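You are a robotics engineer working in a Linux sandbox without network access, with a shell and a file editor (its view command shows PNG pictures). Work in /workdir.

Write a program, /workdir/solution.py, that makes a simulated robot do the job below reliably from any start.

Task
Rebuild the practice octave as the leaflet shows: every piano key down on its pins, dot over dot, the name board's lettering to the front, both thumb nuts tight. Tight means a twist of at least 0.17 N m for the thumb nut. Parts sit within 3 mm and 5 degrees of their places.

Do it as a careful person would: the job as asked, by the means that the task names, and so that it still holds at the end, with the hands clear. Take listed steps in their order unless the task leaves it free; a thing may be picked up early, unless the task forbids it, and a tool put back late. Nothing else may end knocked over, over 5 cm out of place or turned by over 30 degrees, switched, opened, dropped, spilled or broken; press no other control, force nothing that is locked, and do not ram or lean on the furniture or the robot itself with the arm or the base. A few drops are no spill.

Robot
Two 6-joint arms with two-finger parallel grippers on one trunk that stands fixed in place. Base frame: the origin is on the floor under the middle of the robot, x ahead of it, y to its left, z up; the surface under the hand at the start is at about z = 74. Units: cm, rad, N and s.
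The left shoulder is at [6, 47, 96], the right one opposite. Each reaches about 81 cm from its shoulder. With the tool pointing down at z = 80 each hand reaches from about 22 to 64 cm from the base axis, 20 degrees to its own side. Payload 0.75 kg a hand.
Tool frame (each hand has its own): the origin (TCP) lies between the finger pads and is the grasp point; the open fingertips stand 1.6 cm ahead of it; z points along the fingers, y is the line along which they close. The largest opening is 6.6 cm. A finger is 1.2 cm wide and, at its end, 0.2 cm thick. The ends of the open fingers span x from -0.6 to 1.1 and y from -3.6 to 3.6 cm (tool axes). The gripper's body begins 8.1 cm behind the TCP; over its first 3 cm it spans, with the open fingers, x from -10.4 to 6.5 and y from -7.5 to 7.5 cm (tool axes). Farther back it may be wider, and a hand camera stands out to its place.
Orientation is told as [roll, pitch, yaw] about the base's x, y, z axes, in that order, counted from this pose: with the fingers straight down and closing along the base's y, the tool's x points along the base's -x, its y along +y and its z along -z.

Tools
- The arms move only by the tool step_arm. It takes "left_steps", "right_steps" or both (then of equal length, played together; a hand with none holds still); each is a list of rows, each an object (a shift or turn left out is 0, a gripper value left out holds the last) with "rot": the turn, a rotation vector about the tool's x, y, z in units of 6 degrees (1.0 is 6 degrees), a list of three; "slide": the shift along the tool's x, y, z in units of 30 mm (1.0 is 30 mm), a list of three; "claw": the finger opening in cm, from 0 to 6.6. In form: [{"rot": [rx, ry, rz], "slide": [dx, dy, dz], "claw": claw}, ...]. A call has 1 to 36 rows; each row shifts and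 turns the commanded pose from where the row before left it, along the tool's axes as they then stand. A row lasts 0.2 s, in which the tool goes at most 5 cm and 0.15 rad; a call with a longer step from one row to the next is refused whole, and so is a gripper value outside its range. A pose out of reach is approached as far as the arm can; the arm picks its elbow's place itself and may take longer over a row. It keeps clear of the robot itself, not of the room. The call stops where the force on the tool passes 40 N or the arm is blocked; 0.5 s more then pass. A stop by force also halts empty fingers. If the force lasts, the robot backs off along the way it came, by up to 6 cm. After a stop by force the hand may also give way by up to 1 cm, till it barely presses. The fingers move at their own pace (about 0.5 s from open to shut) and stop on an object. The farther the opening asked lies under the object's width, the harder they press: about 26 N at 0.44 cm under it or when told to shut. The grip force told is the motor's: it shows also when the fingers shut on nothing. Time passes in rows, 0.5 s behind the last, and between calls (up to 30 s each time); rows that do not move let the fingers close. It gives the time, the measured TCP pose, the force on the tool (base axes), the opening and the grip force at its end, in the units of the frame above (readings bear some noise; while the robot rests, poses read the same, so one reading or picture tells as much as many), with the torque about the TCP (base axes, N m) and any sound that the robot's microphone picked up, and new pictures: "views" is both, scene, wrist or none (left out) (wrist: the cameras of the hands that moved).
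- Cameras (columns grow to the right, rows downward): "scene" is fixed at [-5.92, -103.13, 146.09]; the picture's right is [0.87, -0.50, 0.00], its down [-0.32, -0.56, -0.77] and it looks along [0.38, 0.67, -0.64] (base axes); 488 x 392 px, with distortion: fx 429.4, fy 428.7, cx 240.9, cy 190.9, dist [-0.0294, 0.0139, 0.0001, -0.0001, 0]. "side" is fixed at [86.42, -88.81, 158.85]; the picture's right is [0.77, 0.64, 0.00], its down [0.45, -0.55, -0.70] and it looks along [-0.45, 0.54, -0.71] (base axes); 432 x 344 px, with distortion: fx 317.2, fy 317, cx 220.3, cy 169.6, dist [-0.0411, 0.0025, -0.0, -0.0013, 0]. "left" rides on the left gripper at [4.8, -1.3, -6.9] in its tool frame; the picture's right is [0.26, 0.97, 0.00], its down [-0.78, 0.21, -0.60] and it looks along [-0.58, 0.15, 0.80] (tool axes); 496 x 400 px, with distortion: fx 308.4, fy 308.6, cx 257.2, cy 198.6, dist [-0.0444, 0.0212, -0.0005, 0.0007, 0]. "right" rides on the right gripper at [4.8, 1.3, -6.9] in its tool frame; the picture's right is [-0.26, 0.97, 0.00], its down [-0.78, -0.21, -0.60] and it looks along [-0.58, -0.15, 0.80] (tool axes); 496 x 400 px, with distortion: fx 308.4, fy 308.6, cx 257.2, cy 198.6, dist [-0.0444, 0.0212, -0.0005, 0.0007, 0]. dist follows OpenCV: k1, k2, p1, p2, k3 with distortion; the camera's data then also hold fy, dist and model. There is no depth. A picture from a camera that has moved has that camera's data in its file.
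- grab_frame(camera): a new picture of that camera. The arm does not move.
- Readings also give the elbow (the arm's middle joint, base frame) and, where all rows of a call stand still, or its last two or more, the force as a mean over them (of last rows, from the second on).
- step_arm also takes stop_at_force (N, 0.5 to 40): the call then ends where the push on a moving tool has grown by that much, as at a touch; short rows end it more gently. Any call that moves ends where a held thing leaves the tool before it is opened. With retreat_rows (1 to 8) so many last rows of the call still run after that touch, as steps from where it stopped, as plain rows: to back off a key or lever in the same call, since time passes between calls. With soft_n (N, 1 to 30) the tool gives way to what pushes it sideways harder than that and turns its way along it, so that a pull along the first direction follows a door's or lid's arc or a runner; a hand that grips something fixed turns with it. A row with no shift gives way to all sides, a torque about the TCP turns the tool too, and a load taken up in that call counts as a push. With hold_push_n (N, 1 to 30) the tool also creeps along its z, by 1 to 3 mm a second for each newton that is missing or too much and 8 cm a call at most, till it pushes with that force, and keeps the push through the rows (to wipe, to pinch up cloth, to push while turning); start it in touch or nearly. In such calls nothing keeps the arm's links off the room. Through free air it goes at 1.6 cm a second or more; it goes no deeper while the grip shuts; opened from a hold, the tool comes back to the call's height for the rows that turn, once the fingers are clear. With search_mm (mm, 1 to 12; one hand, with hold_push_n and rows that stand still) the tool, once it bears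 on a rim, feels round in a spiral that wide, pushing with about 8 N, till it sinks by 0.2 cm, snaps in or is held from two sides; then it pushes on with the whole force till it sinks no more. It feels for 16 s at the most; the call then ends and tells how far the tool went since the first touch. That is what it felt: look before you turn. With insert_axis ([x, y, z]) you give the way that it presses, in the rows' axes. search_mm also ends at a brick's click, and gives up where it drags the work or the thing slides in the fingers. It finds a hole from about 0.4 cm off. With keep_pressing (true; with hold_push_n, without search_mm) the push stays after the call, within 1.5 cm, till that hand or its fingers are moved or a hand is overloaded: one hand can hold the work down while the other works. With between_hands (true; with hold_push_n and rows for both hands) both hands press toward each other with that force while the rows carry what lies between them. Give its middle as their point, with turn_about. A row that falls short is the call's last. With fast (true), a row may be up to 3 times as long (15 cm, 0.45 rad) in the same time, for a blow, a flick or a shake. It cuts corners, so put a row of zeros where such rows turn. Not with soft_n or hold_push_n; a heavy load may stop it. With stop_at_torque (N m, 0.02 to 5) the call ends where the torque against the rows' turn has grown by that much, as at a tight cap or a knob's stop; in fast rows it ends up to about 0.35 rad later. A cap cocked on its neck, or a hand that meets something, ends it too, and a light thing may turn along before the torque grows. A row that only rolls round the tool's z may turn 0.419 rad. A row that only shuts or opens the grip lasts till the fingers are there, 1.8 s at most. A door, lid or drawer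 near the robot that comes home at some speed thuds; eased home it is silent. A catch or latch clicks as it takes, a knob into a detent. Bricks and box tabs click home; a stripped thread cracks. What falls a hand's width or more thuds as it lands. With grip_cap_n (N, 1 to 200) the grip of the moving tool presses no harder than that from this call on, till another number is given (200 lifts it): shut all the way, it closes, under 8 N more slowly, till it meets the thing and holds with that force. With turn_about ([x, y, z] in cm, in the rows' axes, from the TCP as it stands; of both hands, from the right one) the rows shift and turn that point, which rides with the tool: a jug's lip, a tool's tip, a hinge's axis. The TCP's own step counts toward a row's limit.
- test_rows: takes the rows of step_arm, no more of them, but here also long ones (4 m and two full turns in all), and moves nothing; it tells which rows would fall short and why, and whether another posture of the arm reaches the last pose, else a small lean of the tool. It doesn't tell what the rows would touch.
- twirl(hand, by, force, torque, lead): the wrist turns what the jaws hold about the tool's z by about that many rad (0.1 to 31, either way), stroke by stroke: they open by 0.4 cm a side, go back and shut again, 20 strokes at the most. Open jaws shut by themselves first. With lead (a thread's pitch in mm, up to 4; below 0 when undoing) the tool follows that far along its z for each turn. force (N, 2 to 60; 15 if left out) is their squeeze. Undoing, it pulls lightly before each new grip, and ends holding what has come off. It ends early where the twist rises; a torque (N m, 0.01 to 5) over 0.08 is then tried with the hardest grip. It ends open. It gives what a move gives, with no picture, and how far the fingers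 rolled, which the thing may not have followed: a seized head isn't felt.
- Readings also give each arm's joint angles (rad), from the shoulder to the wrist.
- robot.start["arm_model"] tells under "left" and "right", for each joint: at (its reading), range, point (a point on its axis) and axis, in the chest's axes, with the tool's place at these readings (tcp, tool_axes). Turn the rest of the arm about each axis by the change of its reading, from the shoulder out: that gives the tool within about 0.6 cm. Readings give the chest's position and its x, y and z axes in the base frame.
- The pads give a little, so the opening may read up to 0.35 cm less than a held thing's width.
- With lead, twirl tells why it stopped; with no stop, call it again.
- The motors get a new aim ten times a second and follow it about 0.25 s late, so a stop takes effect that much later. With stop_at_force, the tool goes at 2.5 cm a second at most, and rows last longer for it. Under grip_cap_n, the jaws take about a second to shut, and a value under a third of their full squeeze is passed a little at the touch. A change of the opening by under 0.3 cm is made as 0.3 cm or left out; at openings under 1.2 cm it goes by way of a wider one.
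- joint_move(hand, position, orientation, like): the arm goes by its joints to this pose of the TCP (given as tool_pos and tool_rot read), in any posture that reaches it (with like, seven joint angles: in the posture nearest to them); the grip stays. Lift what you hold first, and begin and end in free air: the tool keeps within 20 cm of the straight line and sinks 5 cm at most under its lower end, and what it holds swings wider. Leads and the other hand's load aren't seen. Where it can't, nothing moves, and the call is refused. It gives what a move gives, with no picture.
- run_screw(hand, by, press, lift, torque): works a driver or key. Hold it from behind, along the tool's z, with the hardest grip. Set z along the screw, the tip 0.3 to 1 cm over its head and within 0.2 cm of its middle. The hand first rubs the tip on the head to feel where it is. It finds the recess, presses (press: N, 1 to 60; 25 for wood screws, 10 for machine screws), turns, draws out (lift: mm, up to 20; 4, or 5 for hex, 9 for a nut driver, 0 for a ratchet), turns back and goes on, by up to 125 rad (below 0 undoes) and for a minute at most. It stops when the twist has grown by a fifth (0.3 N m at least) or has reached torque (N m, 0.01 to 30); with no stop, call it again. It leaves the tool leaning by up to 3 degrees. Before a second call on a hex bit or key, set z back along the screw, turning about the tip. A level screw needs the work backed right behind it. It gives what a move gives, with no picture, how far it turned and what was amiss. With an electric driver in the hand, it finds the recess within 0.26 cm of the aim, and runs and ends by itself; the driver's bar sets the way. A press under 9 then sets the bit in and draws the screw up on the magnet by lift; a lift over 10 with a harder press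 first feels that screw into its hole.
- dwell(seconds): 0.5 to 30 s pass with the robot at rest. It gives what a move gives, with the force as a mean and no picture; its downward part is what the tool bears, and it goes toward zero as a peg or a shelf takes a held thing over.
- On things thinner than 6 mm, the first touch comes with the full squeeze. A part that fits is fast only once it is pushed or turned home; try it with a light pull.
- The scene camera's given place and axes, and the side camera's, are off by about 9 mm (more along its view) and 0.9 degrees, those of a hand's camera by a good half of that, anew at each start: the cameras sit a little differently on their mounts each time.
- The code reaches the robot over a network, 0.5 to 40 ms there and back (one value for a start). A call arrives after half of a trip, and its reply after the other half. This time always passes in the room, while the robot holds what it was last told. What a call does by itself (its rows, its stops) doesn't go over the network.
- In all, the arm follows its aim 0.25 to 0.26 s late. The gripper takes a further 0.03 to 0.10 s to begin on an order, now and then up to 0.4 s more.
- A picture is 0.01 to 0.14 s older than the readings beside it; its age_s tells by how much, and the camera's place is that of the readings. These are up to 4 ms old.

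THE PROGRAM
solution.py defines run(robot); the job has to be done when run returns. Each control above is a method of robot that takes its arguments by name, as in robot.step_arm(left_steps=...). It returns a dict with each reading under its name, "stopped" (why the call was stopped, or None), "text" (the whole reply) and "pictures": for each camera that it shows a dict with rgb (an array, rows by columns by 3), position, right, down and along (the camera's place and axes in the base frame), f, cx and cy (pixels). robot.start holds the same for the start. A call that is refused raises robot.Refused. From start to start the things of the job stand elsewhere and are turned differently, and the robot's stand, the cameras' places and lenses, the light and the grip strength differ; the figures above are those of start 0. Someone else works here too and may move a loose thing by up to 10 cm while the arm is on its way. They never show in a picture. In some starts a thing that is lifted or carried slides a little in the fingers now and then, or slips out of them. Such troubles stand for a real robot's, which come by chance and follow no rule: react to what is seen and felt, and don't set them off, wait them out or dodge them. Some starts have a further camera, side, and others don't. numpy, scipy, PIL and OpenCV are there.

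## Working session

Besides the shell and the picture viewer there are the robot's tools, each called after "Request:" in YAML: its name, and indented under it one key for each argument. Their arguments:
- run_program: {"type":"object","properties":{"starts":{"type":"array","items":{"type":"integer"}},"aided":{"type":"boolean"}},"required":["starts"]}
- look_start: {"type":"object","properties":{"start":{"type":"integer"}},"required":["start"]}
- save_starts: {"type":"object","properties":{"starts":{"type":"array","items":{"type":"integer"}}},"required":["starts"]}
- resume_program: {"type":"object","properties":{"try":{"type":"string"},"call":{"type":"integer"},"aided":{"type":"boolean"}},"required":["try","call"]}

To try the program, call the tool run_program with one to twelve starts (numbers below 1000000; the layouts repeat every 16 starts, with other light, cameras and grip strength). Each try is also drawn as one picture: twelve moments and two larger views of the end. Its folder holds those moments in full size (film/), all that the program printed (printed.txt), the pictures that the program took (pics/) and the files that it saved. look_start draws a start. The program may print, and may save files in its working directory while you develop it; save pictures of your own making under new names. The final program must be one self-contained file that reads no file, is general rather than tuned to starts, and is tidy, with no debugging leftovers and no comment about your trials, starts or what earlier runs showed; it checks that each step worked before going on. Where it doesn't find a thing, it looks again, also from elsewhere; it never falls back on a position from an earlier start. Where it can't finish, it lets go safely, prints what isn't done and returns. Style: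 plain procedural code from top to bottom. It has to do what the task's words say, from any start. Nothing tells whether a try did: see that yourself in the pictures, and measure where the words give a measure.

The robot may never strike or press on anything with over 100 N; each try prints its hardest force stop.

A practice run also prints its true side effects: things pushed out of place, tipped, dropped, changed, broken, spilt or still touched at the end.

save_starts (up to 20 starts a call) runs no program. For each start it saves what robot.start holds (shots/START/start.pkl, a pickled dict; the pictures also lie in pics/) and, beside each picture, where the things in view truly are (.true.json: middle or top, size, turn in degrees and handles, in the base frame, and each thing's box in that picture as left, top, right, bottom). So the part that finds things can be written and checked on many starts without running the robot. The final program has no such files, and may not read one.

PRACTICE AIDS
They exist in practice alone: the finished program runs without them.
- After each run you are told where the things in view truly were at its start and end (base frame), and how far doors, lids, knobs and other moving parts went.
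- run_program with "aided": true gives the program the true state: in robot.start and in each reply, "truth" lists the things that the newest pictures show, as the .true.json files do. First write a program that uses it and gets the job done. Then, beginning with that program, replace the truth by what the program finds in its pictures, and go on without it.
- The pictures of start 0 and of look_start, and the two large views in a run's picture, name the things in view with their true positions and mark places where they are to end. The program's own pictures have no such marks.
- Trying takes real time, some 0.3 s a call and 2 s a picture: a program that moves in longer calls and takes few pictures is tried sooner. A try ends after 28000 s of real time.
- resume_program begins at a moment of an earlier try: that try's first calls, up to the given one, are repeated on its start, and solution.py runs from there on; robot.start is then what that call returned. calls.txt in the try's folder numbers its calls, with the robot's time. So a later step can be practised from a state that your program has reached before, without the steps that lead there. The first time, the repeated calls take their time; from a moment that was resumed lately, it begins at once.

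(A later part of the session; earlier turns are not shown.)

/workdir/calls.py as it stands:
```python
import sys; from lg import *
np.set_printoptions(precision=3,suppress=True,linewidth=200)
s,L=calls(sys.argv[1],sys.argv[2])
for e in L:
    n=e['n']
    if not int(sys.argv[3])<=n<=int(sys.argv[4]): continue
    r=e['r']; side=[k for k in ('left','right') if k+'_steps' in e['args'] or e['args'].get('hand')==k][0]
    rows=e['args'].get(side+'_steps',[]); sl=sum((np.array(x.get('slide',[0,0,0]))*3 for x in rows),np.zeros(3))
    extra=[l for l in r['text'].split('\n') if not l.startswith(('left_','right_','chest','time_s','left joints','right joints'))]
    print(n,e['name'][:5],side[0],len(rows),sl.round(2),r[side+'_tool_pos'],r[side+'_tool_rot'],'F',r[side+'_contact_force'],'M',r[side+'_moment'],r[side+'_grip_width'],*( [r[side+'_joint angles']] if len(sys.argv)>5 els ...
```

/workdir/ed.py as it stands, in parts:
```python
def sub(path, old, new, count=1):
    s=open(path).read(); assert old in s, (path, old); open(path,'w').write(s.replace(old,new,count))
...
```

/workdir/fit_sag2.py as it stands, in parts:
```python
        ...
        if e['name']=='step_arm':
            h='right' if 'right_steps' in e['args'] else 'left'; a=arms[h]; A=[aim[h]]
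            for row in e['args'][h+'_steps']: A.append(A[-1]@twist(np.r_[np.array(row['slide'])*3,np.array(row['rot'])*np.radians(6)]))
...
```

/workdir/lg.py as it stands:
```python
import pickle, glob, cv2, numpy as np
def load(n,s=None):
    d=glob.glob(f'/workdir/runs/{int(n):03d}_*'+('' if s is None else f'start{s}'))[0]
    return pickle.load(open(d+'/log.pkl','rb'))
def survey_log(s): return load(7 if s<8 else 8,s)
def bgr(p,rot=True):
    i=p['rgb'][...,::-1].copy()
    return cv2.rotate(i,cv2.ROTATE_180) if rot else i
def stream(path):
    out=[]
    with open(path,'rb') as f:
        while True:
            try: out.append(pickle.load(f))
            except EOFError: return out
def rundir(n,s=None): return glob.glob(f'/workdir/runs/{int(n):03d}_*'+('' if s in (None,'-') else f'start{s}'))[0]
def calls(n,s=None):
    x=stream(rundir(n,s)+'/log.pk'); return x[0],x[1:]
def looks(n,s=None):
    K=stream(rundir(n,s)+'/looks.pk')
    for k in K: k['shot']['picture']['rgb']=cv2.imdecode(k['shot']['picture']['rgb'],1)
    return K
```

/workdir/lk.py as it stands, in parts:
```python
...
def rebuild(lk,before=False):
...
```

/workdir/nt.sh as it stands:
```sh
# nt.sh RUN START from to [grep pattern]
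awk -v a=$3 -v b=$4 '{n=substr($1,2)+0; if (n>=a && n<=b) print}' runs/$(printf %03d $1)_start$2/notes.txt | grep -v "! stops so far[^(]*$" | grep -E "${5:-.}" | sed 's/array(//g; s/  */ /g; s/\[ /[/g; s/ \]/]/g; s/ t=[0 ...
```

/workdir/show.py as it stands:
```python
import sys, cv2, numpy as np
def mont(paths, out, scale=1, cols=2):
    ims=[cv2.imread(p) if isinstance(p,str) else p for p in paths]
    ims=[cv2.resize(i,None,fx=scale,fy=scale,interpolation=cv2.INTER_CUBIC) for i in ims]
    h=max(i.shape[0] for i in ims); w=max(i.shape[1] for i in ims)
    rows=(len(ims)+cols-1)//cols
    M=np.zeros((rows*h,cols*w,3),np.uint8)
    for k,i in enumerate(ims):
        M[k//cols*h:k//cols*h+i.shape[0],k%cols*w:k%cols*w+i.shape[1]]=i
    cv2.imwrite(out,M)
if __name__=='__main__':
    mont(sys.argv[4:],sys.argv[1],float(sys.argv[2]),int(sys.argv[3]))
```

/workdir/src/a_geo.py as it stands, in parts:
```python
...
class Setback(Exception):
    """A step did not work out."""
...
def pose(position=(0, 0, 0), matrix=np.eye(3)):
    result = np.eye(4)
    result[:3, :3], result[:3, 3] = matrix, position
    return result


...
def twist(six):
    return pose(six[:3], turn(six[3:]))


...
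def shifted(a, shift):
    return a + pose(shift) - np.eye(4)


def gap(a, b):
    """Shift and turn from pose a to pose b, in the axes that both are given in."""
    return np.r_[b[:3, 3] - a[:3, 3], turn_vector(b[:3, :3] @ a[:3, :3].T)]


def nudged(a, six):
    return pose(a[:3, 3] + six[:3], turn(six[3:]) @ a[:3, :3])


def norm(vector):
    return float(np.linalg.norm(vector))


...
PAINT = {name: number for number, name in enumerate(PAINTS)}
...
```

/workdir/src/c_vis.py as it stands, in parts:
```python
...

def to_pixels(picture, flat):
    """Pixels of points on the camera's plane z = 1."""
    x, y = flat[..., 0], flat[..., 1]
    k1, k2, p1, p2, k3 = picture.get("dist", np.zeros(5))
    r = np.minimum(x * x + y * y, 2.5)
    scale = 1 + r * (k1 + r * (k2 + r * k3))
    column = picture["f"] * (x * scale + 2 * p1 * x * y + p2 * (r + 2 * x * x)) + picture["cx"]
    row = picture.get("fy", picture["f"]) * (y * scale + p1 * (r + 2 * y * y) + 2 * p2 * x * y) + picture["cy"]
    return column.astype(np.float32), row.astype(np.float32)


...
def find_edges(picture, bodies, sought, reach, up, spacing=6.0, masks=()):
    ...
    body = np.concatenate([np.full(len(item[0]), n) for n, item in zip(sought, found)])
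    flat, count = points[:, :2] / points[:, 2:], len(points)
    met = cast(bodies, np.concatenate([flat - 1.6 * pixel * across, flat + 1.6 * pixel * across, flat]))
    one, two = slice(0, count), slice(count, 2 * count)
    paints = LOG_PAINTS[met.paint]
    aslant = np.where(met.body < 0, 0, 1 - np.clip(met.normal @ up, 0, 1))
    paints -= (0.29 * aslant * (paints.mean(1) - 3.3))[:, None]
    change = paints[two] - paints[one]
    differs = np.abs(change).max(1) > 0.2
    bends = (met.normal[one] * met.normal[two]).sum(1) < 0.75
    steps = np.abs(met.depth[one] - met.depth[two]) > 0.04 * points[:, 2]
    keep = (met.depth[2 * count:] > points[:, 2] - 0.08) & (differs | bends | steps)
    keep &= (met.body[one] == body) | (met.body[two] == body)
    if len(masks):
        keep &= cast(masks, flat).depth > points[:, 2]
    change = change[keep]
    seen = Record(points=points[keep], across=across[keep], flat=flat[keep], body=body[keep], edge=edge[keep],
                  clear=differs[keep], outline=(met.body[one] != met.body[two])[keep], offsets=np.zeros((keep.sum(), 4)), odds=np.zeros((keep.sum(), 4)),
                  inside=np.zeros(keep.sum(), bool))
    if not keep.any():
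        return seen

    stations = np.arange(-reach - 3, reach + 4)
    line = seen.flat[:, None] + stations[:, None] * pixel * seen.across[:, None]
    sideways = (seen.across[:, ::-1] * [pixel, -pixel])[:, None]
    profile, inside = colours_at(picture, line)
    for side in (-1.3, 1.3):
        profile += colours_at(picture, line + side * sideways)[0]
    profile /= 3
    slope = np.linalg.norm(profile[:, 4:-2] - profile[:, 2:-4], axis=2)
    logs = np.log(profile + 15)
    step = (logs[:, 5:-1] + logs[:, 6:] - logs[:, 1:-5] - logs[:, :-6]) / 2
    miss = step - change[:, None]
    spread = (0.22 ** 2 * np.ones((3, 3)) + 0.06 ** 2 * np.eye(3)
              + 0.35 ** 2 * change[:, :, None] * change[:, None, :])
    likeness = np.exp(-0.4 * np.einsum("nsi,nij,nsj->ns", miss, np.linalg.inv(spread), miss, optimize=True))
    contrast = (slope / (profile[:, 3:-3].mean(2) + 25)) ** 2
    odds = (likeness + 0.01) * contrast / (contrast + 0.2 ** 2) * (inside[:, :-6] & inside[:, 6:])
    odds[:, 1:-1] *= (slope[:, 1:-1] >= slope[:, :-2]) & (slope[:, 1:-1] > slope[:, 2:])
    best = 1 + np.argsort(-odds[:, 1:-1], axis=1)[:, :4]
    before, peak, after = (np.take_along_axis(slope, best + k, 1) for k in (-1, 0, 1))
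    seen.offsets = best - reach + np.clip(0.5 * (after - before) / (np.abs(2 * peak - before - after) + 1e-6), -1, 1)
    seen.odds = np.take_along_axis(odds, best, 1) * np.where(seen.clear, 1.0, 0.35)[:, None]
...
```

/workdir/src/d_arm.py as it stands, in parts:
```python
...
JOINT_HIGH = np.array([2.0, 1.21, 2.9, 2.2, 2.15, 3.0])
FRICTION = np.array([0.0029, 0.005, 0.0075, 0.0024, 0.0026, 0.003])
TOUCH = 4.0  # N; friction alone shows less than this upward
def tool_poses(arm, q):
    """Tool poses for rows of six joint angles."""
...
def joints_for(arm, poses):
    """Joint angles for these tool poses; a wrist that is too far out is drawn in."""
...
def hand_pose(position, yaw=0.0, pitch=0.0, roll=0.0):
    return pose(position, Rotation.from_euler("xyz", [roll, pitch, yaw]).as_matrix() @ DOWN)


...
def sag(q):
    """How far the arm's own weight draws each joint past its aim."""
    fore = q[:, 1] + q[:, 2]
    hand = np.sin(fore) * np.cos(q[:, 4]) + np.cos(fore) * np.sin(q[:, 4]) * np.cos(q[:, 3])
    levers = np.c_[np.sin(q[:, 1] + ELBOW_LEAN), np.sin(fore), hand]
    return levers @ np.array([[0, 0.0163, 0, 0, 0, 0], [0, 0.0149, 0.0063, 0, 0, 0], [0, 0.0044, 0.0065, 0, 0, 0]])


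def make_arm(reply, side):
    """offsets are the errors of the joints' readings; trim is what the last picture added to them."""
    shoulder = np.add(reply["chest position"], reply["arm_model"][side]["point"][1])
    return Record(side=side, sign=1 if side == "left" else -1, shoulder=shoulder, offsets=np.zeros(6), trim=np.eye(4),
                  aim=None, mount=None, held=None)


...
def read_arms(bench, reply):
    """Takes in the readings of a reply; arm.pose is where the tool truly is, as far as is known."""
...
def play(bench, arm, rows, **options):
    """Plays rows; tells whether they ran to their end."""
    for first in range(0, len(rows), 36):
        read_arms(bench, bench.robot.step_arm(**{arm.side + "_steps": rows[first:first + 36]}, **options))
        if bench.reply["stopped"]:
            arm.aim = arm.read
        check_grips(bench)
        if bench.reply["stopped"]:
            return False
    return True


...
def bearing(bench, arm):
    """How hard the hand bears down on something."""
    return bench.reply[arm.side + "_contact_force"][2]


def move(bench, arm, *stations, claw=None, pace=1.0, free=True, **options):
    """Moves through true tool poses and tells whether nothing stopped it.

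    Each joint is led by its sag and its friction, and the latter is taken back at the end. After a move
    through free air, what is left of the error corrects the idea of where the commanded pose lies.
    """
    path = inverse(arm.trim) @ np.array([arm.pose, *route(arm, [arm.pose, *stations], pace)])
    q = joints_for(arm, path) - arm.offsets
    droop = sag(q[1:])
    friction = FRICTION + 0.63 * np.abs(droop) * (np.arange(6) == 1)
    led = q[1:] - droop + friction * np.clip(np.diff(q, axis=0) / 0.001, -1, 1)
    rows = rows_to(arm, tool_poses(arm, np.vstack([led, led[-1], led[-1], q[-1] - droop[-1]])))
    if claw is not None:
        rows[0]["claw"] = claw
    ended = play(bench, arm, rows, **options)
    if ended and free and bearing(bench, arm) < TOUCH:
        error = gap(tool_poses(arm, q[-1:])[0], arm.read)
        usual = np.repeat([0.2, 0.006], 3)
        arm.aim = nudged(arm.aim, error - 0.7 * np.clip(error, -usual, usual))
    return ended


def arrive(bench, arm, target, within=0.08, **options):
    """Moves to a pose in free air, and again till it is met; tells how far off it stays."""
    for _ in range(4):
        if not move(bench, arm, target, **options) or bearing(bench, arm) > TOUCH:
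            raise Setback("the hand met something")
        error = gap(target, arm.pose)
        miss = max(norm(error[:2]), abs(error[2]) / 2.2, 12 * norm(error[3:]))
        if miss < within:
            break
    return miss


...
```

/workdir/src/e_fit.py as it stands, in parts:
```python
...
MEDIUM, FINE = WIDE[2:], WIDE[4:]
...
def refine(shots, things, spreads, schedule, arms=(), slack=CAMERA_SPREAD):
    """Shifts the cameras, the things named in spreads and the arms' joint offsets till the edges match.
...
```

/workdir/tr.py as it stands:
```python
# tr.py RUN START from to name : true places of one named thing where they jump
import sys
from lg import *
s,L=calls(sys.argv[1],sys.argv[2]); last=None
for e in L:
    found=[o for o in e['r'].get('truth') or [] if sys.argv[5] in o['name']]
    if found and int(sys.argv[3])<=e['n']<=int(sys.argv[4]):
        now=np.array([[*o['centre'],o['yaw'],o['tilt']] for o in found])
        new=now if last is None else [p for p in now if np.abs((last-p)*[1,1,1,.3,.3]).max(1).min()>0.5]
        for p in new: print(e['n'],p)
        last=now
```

```bash
cd /workdir; python calls.py 17 29 586 589 j| cut -c1-190;  python calls.py 17 29 631 632 j| cut -c1-190; python lk.py 17 29 "[587,617,633]" 1.0 3; ls runs/017_start29/film
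```

```text
586 step_ r 4 [0.4  0.09 0.06] [66.17, -7.6, 81.23] [0.11, -0.806, 0.323] F [10.0, 8.0, -1.8] M [-0.2, 0.15, -0.05] 3.99 [0.606, 1.077, 0.0, 0.831, -0.229, 0.436, 0.403] stops so far: 1, the
587 step_ r 1 [0. 0. 0.] [66.19, -7.63, 81.24] [0.11, -0.806, 0.323] F [1.4, 2.4, -0.4] M [-0.05, 0.01, -0.01] 3.99 [0.606, 1.077, 0.0, 0.833, -0.229, 0.435, 0.403] stops so far: 1, the hard
588 step_ r 5 [-0.11 -0.09  1.89] [67.65, -7.0, 80.59] [0.105, -0.815, 0.333] F [6.8, 6.7, 0.1] M [-0.11, 0.08, -0.01] 3.99 [0.6, 1.178, 0.0, 0.653, -0.187, 0.503, 0.346] stops so far: 1, th
589 step_ r 4 [ 0.47 -0.06  0.28] [68.03, -6.88, 81.86] [0.117, -0.827, 0.325] F [-11.9, -8.4, 4.8] M [-0.06, -0.04, 0.03] 3.99 [0.597, 1.173, 0.0, 0.628, -0.168, 0.518, 0.328] stops so far:
631 step_ r 4 [-0.03 -0.04  0.01] [33.77, -14.49, 82.27] [0.113, -0.714, -0.084] F [-6.0, 1.0, 0.4] M [0.14, 0.28, 0.03] 2.27 [1.134, 0.389, 0.0, 2.121, -1.271, 0.642, 2.246] stops so far: 1
632 step_ r 6 [ 0.67 -0.18  0.77] [33.89, -14.48, 81.7] [0.114, -0.721, -0.085] F [-8.8, -4.4, 4.8] M [0.16, 0.13, 0.22] 2.27 [1.134, 0.408, 0.0, 2.121, -1.304, 0.641, 2.283] stops so far: 1
00_0s.png
01_52s.png
02_114s.png
03_184s.png
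04_288s.png
05_447s.png
06_620s.png
07_852s.png
08_1048s.png
09_1289s.png
10_1506s.png
11_1810s.png
```

View /workdir/tmp/a.png

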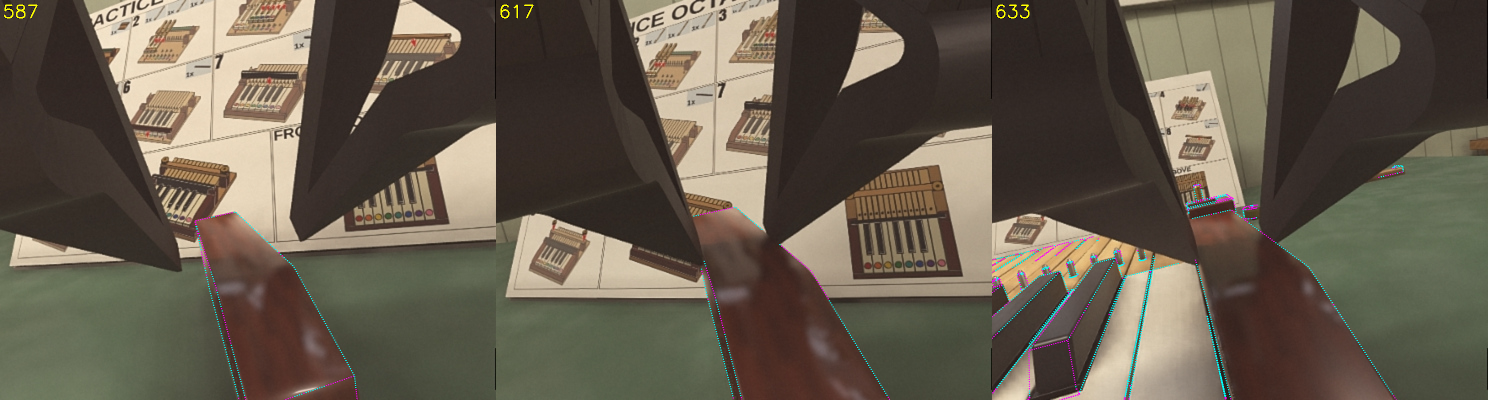

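```bash
cd /workdir; python - <<'E'
from dev import *
from lg import *
s,L=calls(17,29)
for e in L:
    if e['n'] in (588,589):
        for r in e['args']['right_steps']: print(np.array(r.get('slide',0))*3,np.array(r.get('rot',0))*.1047)
        print(e['r']['text'][-330:].replace('\n',' | '), [ (o['centre'],o['yaw'],o['tilt']) for o in e['r']['truth'] if 'cheek' in o['name']])
from lk import rebuild
K=looks(17,29); k=[k for k in K if k['n']==587][0]; shot,things=rebuild(k)
print(things[2+13].pose[:3,3],things[2+14].pose, shot.arm.offsets, shot.arm.pose)
E
```

```text
[ 1.23  -0.391  1.872] [ 0.004  0.018 -0.004]
[-0.007 -0.068  0.959] [-0.002  0.003 -0.004]
[0. 0. 0.] [ 0. -0.  0.]
[0. 0. 0.] [ 0. -0.  0.]
[-1.335  0.369 -0.941] [-0.005 -0.021  0.001]
.99 | right_grasp_force: 0.0 | right_joint angles: [0.6, 1.178, 0.0, 0.653, -0.187, 0.503, 0.346] | right_elbow: [30.81, -30.1, 102.0] | right joints allow a turn about the tool's z of: [2.618, -3.316] | chest position: [-0.01, 0.01, 96.0] | chest axes: [[1.0, 0.0, 0.0], [0.0, 1.0, 0.0], [0.0, 0.0, 1.0]] | stops so far: 1, the hardest at 40 N [([35.2, 6.8, 77.9], -89.0, 0), ([68.3, -6.9, 76.2], -65.0, 0)]
[ 1.804 -0.425  1.226] [0.004 0.03  0.001]
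[0. 0. 0.] [ 0. -0. -0.]
[0. 0. 0.] [ 0. -0. -0.]
[-1.335  0.369 -0.941] [-0.005 -0.021  0.001]
 | right_grasp_force: 0.0 | right_joint angles: [0.597, 1.173, 0.0, 0.628, -0.168, 0.518, 0.328] | right_elbow: [30.79, -30.2, 102.09] | right joints allow a turn about the tool's z of: [2.618, -3.316] | chest position: [-0.01, 0.01, 96.0] | chest axes: [[1.0, 0.0, 0.0], [0.0, 1.0, 0.0], [0.0, 0.0, 1.0]] | stops so far: 1, the hardest at 40 N [([35.2, 6.8, 77.9], -89.0, 0), ([68.3, -6.9, 76.2], -65.0, 0)]
[34.556  6.418 75.7  ] [[ 0.908 -0.419 -0.    67.692]
 [ 0.419  0.908  0.    -7.428]
 [ 0.    -0.     1.    74.   ]
 [ 0.     0.     0.     1.   ]] [ 0.006  0.003 -0.001 -0.042  0.062 -0.028] [[-0.663 -0.413  0.625 65.569]
 [-0.299  0.911  0.285 -8.345]
 [-0.687  0.002 -0.727 80.379]
 [ 0.     0.     0.     1.   ]]
```

View /workdir/runs/017_start29/film/08_1048s.png

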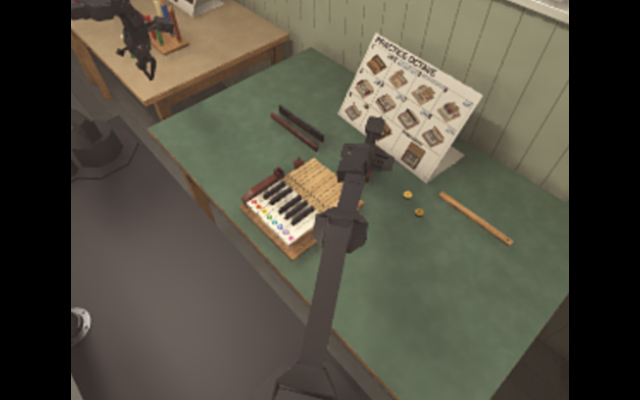

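```bash
cd /workdir; python - <<'E'
from dev import *
from lg import *
from lk import rebuild
s,L=calls(17,29)
K=looks(17,29)
for n0,ns in ((587,(588,589)),(611,(612,613,614,615))):
    k=min(K,key=lambda k:abs(k['n']-n0)); shot,things=rebuild(k); arm=shot.arm; aim=arm.aim
    print(k['n'],'cmd',joints_for(arm,aim)[0],'act',arm.joints)
    for e in L:
        if k['n']<e['n']<=ns[-1]:
            for r in e['args']['right_steps']:
                aim=aim@twist(np.r_[np.array(r.get('slide',[0,0,0]))*3,np.array(r.get('rot',[0,0,0]))*np.radians(6)])
                if any(r.get('slide',[0])) : print('    ',joints_for(arm,aim)[0],aim[:3,3])
            r=e['r']; a=hand_pose(r['right_tool_pos'],*r['right_tool_rot'][::-1]); print(e['n'],'act',joints_for(arm,a)[0],a[:3,3],r['right_contact_force'],r['right_moment'],r['time_s'])
E
```

```text
587 cmd [ 0.599  1.153  0.641 -0.178  0.507  0.339] act [ 0.605  1.074  0.837 -0.227  0.433  0.402]
     [ 0.593  1.258  0.493 -0.155  0.567  0.309] [68.751 -6.649 80.656]
     [ 0.59   1.396  0.234 -0.124  0.689  0.268] [69.411 -6.382 80.009]
     [ 0.59   1.396  0.234 -0.124  0.689  0.268] [69.411 -6.382 80.009]
     [ 0.593  1.374  0.234 -0.124  0.69   0.269] [69.505 -6.068 81.652]
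588 act [ 0.6    1.175  0.66  -0.189  0.498  0.349] [67.65 -7.   80.59] [6.8, 6.7, 0.1] [-0.11, 0.08, -0.01] 1017.5
     [ 0.59   1.403  0.234 -0.118  0.69   0.265] [69.359 -6.414 79.461]
     [ 0.59   1.403  0.234 -0.118  0.69   0.265] [69.359 -6.414 79.461]
     [ 0.592  1.381  0.234 -0.119  0.691  0.267] [69.466 -6.098 81.103]
589 act [ 0.597  1.169  0.634 -0.171  0.515  0.332] [68.03 -6.88 81.86] [-11.9, -8.4, 4.8] [-0.06, -0.04, 0.03] 1018.8
610 cmd [ 0.598  1.152  0.642 -0.175  0.506  0.339] act [ 0.6    1.098  0.791 -0.196  0.458  0.362]
     [ 0.595  1.233  0.542 -0.159  0.545  0.32 ] [68.488 -6.691 80.724]
     [ 0.594  1.305  0.415 -0.145  0.599  0.304] [68.95  -6.424 80.181]
     [ 0.597  1.272  0.437 -0.148  0.588  0.308] [69.059 -6.141 81.825]
611 act [ 0.596  1.17   0.684 -0.177  0.493  0.335] [67.41 -7.37 79.91] [2.5, 2.0, -2.7] [0.07, -0.13, -0.01] 1049.4
     [ 0.601  1.322  0.38  -0.143  0.615  0.309] [68.767 -5.93  80.186]
     [ 0.601  1.322  0.38  -0.143  0.615  0.309] [68.767 -5.93  80.186]
     [ 0.601  1.322  0.38  -0.143  0.615  0.309] [68.767 -5.93  80.186]
     [ 0.598  1.287  0.406 -0.147  0.603  0.308] [69.096 -5.988 81.83 ]
612 act [ 0.603  1.17   0.661 -0.178  0.507  0.342] [67.4  -6.77 80.74] [-15.9, -11.7, 2.0] [0.11, -0.21, 0.05] 1050.8
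     [ 0.593  1.332  0.382 -0.143  0.6    0.303] [69.085 -6.405 79.586]
     [ 0.593  1.332  0.382 -0.143  0.6    0.303] [69.085 -6.405 79.586]
     [ 0.596  1.295  0.412 -0.147  0.591  0.308] [69.134 -6.154 81.155]
613 act [ 0.601  1.172  0.662 -0.183  0.499  0.35 ] [67.57 -6.92 80.63] [-1.6, 0.3, 1.0] [-0.05, 0.0, -0.01] 1052.2
     [ 0.592  1.351  0.359 -0.139  0.616  0.298] [69.012 -6.51  78.948]
     [ 0.595  1.312  0.392 -0.143  0.6    0.304] [69.119 -6.201 80.591]
614 act [ 0.597  1.173  0.655 -0.174  0.499  0.342] [67.77 -7.01 80.84] [4.7, 2.8, 3.2] [-0.12, 0.21, -0.02] 1053.5
615 act [ 0.599  1.172  0.666 -0.19   0.484  0.355] [67.72 -6.94 80.69] [-10.9, -8.2, 5.1] [0.19, -0.28, 0.06] 1054.4
```

```bash
cd /workdir; cat > t_fric.py <<'E'
from dev import *
from lg import *
for st in (17,20,21,28,29,30,31):
    s,L=calls(17,st)
    for side in ('right','left'):
        arm=make_arm(s,side); rd=lambda r: hand_pose(r[side+'_tool_pos'],*r[side+'_tool_rot'][::-1])
        prev=rd(s); dprev=None; rows_=[]
        for e in L:
            rows=e['args'].get(side+'_steps'); now=rd(e['r'])
            if rows and len(rows)>=4 and not e['r']['stopped'] and abs(e['r'][side+'_contact_force'][2])<6:
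                q0=joints_for(arm,prev); aim=tool_poses(arm,q0-sag(q0))[0]; qs=[]
                for r in rows:
                    aim=aim@twist(np.r_[np.array(r.get('slide',[0,0,0]))*3,np.array(r.get('rot',[0,0,0]))*np.radians(6)]); qs.append(joints_for(arm,aim)[0])
                q1=joints_for(arm,now); lead=qs[-2]-qs[-1]
                fr=FRICTION+0.63*np.abs(sag(q1)[0])*(np.arange(6)==1); d=np.clip(lead/fr,-1,1)
                if dprev is not None and min(q0[0,2],q1[0,2])>0.8 and norm(q1-q0)<0.25:
                    rows_.append((q1[0]-sag(q1)[0]-qs[-1],(d*fr-dprev)))
                dprev=d*fr
            elif rows and len(rows)>=4: dprev=None
            prev=now
        if len(rows_)>10:
            R=np.array(rows_); k=(R[:,0]*R[:,1]).sum(0)/(R[:,1]**2).sum(0)
            print(st,side,len(R),'band/lead',1-k,'rms',R[:,0].std(0)*1000)
E
python t_fric.py
```

```text
17 right 175 band/lead [0.918 0.967 0.858 0.641 0.989 0.713] rms [1.69  3.202 3.964 2.658 3.953 3.742]
17 left 52 band/lead [0.903 0.985 0.941 0.41  1.256 0.338] rms [1.128 2.474 3.91  3.842 4.028 3.869]
20 right 95 band/lead [0.88  1.069 0.886 0.659 1.068 0.656] rms [1.448 3.845 5.56  3.537 5.35  4.378]
20 left 65 band/lead [0.877 1.007 0.832 0.658 1.173 0.546] rms [1.791 3.237 4.163 3.007 3.641 4.228]
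21 right 155 band/lead [0.877 1.053 0.867 0.692 1.208 0.846] rms [1.801 3.867 4.714 3.128 3.756 3.862]
21 left 47 band/lead [0.816 1.002 0.978 0.778 1.256 0.697] rms [1.864 3.043 4.757 2.149 4.114 3.683]
28 right 111 band/lead [0.675 1.024 0.924 0.57  0.925 0.596] rms [2.074 5.285 6.75  3.211 5.133 4.533]
28 left 94 band/lead [0.825 0.947 0.897 0.847 0.759 0.615] rms [2.002 4.484 6.439 2.158 5.317 3.599]
29 right 351 band/lead [0.863 1.068 0.91  0.706 0.979 0.842] rms [2.028 4.938 4.82  3.629 4.538 4.87 ]
29 left 60 band/lead [0.975 1.016 0.784 0.566 1.066 0.744] rms [2.418 5.051 6.321 5.598 5.104 7.36 ]
30 right 153 band/lead [0.973 0.946 0.852 0.756 1.039 0.884] rms [1.835 3.67  4.832 2.758 4.054 3.973]
30 left 61 band/lead [0.704 1.112 0.727 0.893 1.067 0.768] rms [1.67  4.66  6.085 2.283 4.06  4.059]
31 right 140 band/lead [1.039 1.018 0.942 0.667 1.14  0.784] rms [1.695 2.718 4.471 2.481 4.074 3.813]
31 left 30 band/lead [0.791 1.07  1.043 0.607 1.438 0.8  ] rms [1.612 2.714 3.557 2.458 3.774 3.576]
```

```bash
cd /workdir; W=150 ./nt.sh 17 28 160 175 | grep -v checkp; W=150 ./nt.sh 17 30 562 577 | grep -v checkp | tail -n 5;  W=130 ./nt.sh 17 30 505 532 "==|hover|down|thread|checked"; python - <<'E'
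import re,numpy as np
for st in (20,21,28,29,30,31):
    v=[];h=[]
    for l in open(f'/workdir/runs/017_start{st}/notes.txt'):
        w=l.split()
        if len(w)>7 and w[2] in('inspect','helper') and float(w[7])>200: v.append(float(w[6]))
        if len(w)>7 and w[2]=='inspect': h.append(float(w[3]))
    print(st,len(v),'frame',np.percentile(v,[0,2,5,10,50]).round(2),'part',np.percentile(h,[0,2,5,10,50]).round(2))
E
```

```text
[160] down [-0.054 0.106 1.099 -0. -0.001 0.] [-5.6, 9.2, -0.3]
[161] inspect 0.54 0.48 57.0 0.33 488.0 [-0.02 -0.026 0.04 -0. 0.001 0.005] [-0.077 -0.18 0.045 -0.007 -0.002 -0.]
[161] threaded [-0.055 0.039 1.098 -0.001 -0.001 0.002] [-7.5, 9.3, -1.2]
[165] checked 0.53 0.5 287.0 [0.013 0.04 0.041 0.002 -0.002 0.003] [0.01 0.073] [23.545 -4.584 74. 0. 0. 0.03] [[0.199, -0.061, 0.027, -0.001, -0.006,
[165] == teal key left 1.68 0 0 True
[167] sight teal key left 0.56 0.52 143.0 [0.044 0.052 -0. 0. 0. -0.001] [-0.014 -0.02 -0.026 0.001 -0.002 -0.]
[169] sight teal key left 0.58 0.42 184.0 [0.065 0.004 -0. 0. 0. -0.] [0.006 -0.009 -0.029 -0. -0.002 -0.001]
[171] gripped 1.15 [-0.122 0.08 0.049 0.004 0.003 -0.001]
[173] inspect 0.73 0.3 175.0 0.0 0.0 [0.075 0.048 -0.28 0.012 -0.02 -0.] [-0.031 -0.046 0.006 -0.001 -0. -0.001]
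[173] SETBACK no free way for the hand
[571] sight name board left 0.61 0.19 149.0 [-0.122 -0.423 -0. -0. -0. 0.004] [-0.088 -0.023 -0.119 0.006 -0.006 0.]
[573] gripped 0.9 [-0.029 -0.059 -0.031 0.002 -0.002 -0.001]
[575] GUESSES [0.546 0.45 0.423]
[575] inspect 0.55 0.0 104.0 0.0 0.0 [-0. -0.036 0.119 -0.004 -0.009 -0.002] [0. 0. 0. 0. 0. 0.]
[575] SETBACK no free way for the hand
[509] hover [0.08 -0.005 1.343 0.003 -0.007 -0.003] -2.2
[510] down [0.032 0.055 0.421 0.001 -0.002 -0.002] [3.7, 3.0, -0.2]
[511] down [-0.004 -0.008 0.082 0.001 -0.002 0.002] [1.5, 0.1, -1.3]
[512] threaded [-0.049 -0.052 0.133 -0.004 0.005 0.002] [1.1, 1.4, -2.1]
[516] checked 0.38 0.15 97.0 [-0.004 -0.002 -0.12 0.003 -0.013 -0.001] [-0.195 -0.044] [25.747 -14.98 74. -0. 0. -0.006] [[0.068, 
[516] == front strip left 5.99 0.45 -0.3 True
[530] set down [-0.085 0.053 -0.196 0.003 0.005 0.005] -1.4
20 101 frame [0.18 0.23 0.24 0.27 0.43] part [0.32 0.35 0.38 0.4  0.56]
21 107 frame [0.2  0.23 0.27 0.3  0.43] part [0.25 0.28 0.3  0.38 0.51]
28 89 frame [0.11 0.2  0.24 0.27 0.42] part [0.27 0.3  0.35 0.4  0.53]
29 190 frame [0.03 0.05 0.08 0.1  0.16] part [0.22 0.31 0.37 0.4  0.47]
30 88 frame [0.04 0.07 0.09 0.16 0.4 ] part [0.21 0.25 0.29 0.38 0.52]
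31 82 frame [0.21 0.27 0.31 0.32 0.46] part [0.25 0.27 0.35 0.45 0.54]
```

```bash
cd /workdir; W=190 ./nt.sh 17 20 652 742 "turned|nut \[|tight|threaded"; W=190 ./nt.sh 17 28 660 691 "turned|nut \[|tight|threaded"; python tr.py 17 28 165 175 teal; cat ed.py
```

```text
[670] threaded [0.054 -0.05 0.633 0.003 -0.004 0.001] [3.8, -4.4, -0.2]
[671] turned 2.29 [-1.0, 0.5, 1.6] [-0.07, 0.12, 0.02]
[674] nut [0.04 -0.027 0.539 0.01 0.009 0.] 0.47 0.44 127.0
[678] turned 2.28 [4.3, -5.2, 1.6] [0.14, 0.19, 0.03]
[681] nut [0.038 -0.04 0.486 0.011 0.009 0.] 0.5 0.48 127.0
[686] turned 2.28 [1.6, -2.6, 0.5] [0.27, 0.14, 0.05]
[689] nut [0.028 -0.031 0.418 0.01 0.007 0.] 0.54 0.51 129.0
[694] turned 2.28 [-2.3, 1.0, 0.9] [0.15, -0.02, 0.02]
[697] nut [0.032 -0.024 0.347 0.009 0.003 -0.] 0.55 0.51 131.0
[702] turned 2.27 [-7.8, 8.7, -0.1] [-0.18, -0.22, -0.01]
[705] nut [0.024 -0.026 0.287 0.007 0.001 -0.] 0.55 0.52 132.0
[710] turned 2.27 [-14.3, 16.1, -1.7] [-0.19, -0.27, 0.01]
[713] nut [0.028 -0.021 0.207 0.006 0.002 -0.] 0.55 0.52 131.0
[717] turned 2.27 [-14.8, 17.8, -2.4] [-0.15, -0.27, 0.01]
[720] nut [0.02 -0.006 0.141 0.002 0.001 -0.] 0.56 0.52 133.0
[724] turned 2.26 [-2.7, 4.3, -0.4] [-0.17, -0.16, 0.02]
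[727] nut [0.004 0.026 0.11 -0.004 -0.001 -0.] 0.58 0.54 135.0
[733] turned 1.46 [-8.7, 8.8, 0.3] [-0.14, -0.21, -0.26]
[738] tight [0.0, 0.23, 0.26, 0.3, 0.32, 0.34] 2.25
[664] turned 2.3 [-5.6, 5.4, -0.5] [-0.02, -0.31, 0.03]
[667] nut [-0.001 -0.005 0.166 -0. 0.001 0.] 0.52 0.48 127.0
[670] turned 2.3 [-2.0, 1.9, 0.0] [0.08, 0.07, 0.07]
[673] nut [-0.003 -0.003 0.088 -0. 0.001 0.] 0.51 0.48 129.0
[678] turned 2.3 [2.5, -3.1, 2.4] [0.18, 0.25, 0.12]
[681] nut [-0.001 -0.008 0.003 -0. 0.002 0.] 0.51 0.47 127.0
[684] turned -0.19 [-5.4, 5.5, -0.4] [-0.19, -0.07, -0.14]
[687] tight [0.0, 0.27, 0.34, 0.32] 2.37
165 [ 31.   38.5  74.9 -87.    0. ]
172 [ 31.   38.5  80.  -86.    0. ]
174 [ 31.   38.4  85.2 -86.    0. ]
175 [ 35.8  38.7  78.4 -90.    1. ]
def sub(path, old, new, count=1):
    s=open(path).read(); assert old in s, (path, old); open(path,'w').write(s.replace(old,new,count))
def between(path, a, b, new):
    s=open(path).read(); i=s.index(a); j=s.index(b,i) if b else len(s); open(path,'w').write(s[:i]+new+s[j:])
```

```bash
cd /workdir; cp -r src tmp/src_017
python - <<'E'
from ed import *
# ---- arm
p='src/d_arm.py'
sub(p,'FRICTION = np.array([0.0029, 0.005, 0.0075, 0.0024, 0.0026, 0.003])','FRICTION = np.array([0.0026, 0.005, 0.0068, 0.0018, 0.0026, 0.0024])')
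sub(p,'''        usual = np.repeat([0.2, 0.006], 3)
        arm.aim = nudged(arm.aim, error - 0.7 * np.clip(error, -usual, usual))
''','''        size = np.abs(error / np.repeat([0.2, 0.006], 3)).max()
        arm.aim = nudged(arm.aim, error * (1 - 0.7 / max(size, 1)))
''')
sub(p,'''    for _ in range(4):
        if not move(bench, arm, target, **options) or bearing(bench, arm) > TOUCH:
            raise Setback("the hand met something")
''','''    touches = 0
    for _ in range(4):
        ended = move(bench, arm, target, **options)
        touches += max(bearing(bench, arm) // TOUCH, 0)
        if not ended or touches > 1:
            raise Setback("the hand met something")
''')
sub(p,'''        read_arms(bench, bench.robot.step_arm(**{arm.side + "_steps": rows[first:first + 36]}, **options))
        if''','''        try:
            read_arms(bench, bench.robot.step_arm(**{arm.side + "_steps": rows[first:first + 36]}, **options))
        except bench.robot.Refused as refusal:
            arm.aim = arm.read
            raise Setback(f"the robot refused a move: {refusal}")
        if''')
# ---- vision: metal
p='src/c_vis.py'
sub(p,'''    differs = np.abs(change).max(1) > 0.2
''','''    shines = (met.paint[one] == PAINT["brass"]) != (met.paint[two] == PAINT["brass"])
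    differs = (np.abs(change).max(1) > 0.2) | shines
''')
sub(p,'''                  clear=differs[keep], outline=(met.body[one] != met.body[two])[keep], offsets=np.zeros((keep.sum(), 4)), odds=np.zeros((keep.sum(), 4)),
                  inside=np.zeros(keep.sum(), bool))''','''                  clear=differs[keep], outline=(met.body[one] != met.body[two])[keep], inside=np.zeros(keep.sum(), bool),
                  offsets=np.zeros((keep.sum(), 4)), odds=np.zeros((keep.sum(), 4)))''')
sub(p,'''    spread = (0.22 ** 2 * np.ones((3, 3)) + 0.06 ** 2 * np.eye(3)
              + 0.35 ** 2 * change[:, :, None] * change[:, None, :])''','''    spread = (0.22 ** 2 * np.ones((3, 3)) + 0.06 ** 2 * np.eye(3) + 0.35 ** 2 * change[:, :, None] * change[:, None, :]
              + shines[keep, None, None] * (np.outer(GLEAM, GLEAM) + 0.1 ** 2 * np.eye(3)))''')
sub(p,'''def to_pixels(''','''GLEAM = np.array([0.6, 0.6, 0.45])  # how much brighter or darker polished brass may look


def to_pixels(''')
E
cat > t_nut.py <<'E'
from dev import *
from lg import looks
from lk import rebuild
for st,ns in ((20,(674,681,689,727,763,767)),(28,(667,681,724,728)),(30,(708,)),(31,(596,)),(21,(721,))):
    K={k['n']:k for k in looks(17,st)}
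    for n in ns:
        shot,things=rebuild(K[n],True); frame=things[0]
        nuts=things[-2:]; nut=nuts[1] if nuts[0].base else nuts[0]
        if nut.holder: continue
        out=[]
        for h in (0.0,0.3,0.6,0.9):
            nut.pose=shifted(frame.pose@nut.place,Z*h); shot.slack=np.zeros(6)
            m=refine([shot],things,{nut:np.array([0.03,0.03,0.2,0.01,0.01,1e-3])},MEDIUM)
            out.append((gap(frame.pose@nut.place,nut.pose)[2],m[nut].overall))
        print(st,n,np.array(out).ravel().round(2),round(m[frame].overall,2))
E
python t_nut.py
```

```text
20 674 [0.52 0.57 0.54 0.57 0.56 0.58 0.57 0.58] 0.39
20 681 [0.46 0.56 0.48 0.57 0.49 0.57 0.51 0.58] 0.38
20 689 [0.4  0.6  0.41 0.6  0.42 0.61 0.44 0.61] 0.39
20 727 [-0.28  0.16  0.14  0.63  0.12  0.64  0.12  0.65] 0.29
20 767 [0.5  0.43 0.51 0.43 0.53 0.43 0.54 0.44] 0.49
28 667 [0.16 0.6  0.18 0.6  0.19 0.59 0.2  0.59] 0.38
28 681 [0.01 0.6  0.04 0.6  0.05 0.6  0.06 0.61] 0.37
28 728 [0.52 0.28 0.53 0.28 0.54 0.28 0.55 0.27] 0.43
30 708 [0.49 0.41 0.53 0.43 0.56 0.42 0.59 0.43] 0.4
31 596 [0.15 0.12 0.54 0.35 0.56 0.36 0.58 0.35] 0.43
21 721 [-0.06  0.15  0.27  0.17  0.51  0.17  0.83  0.17] 0.1
```

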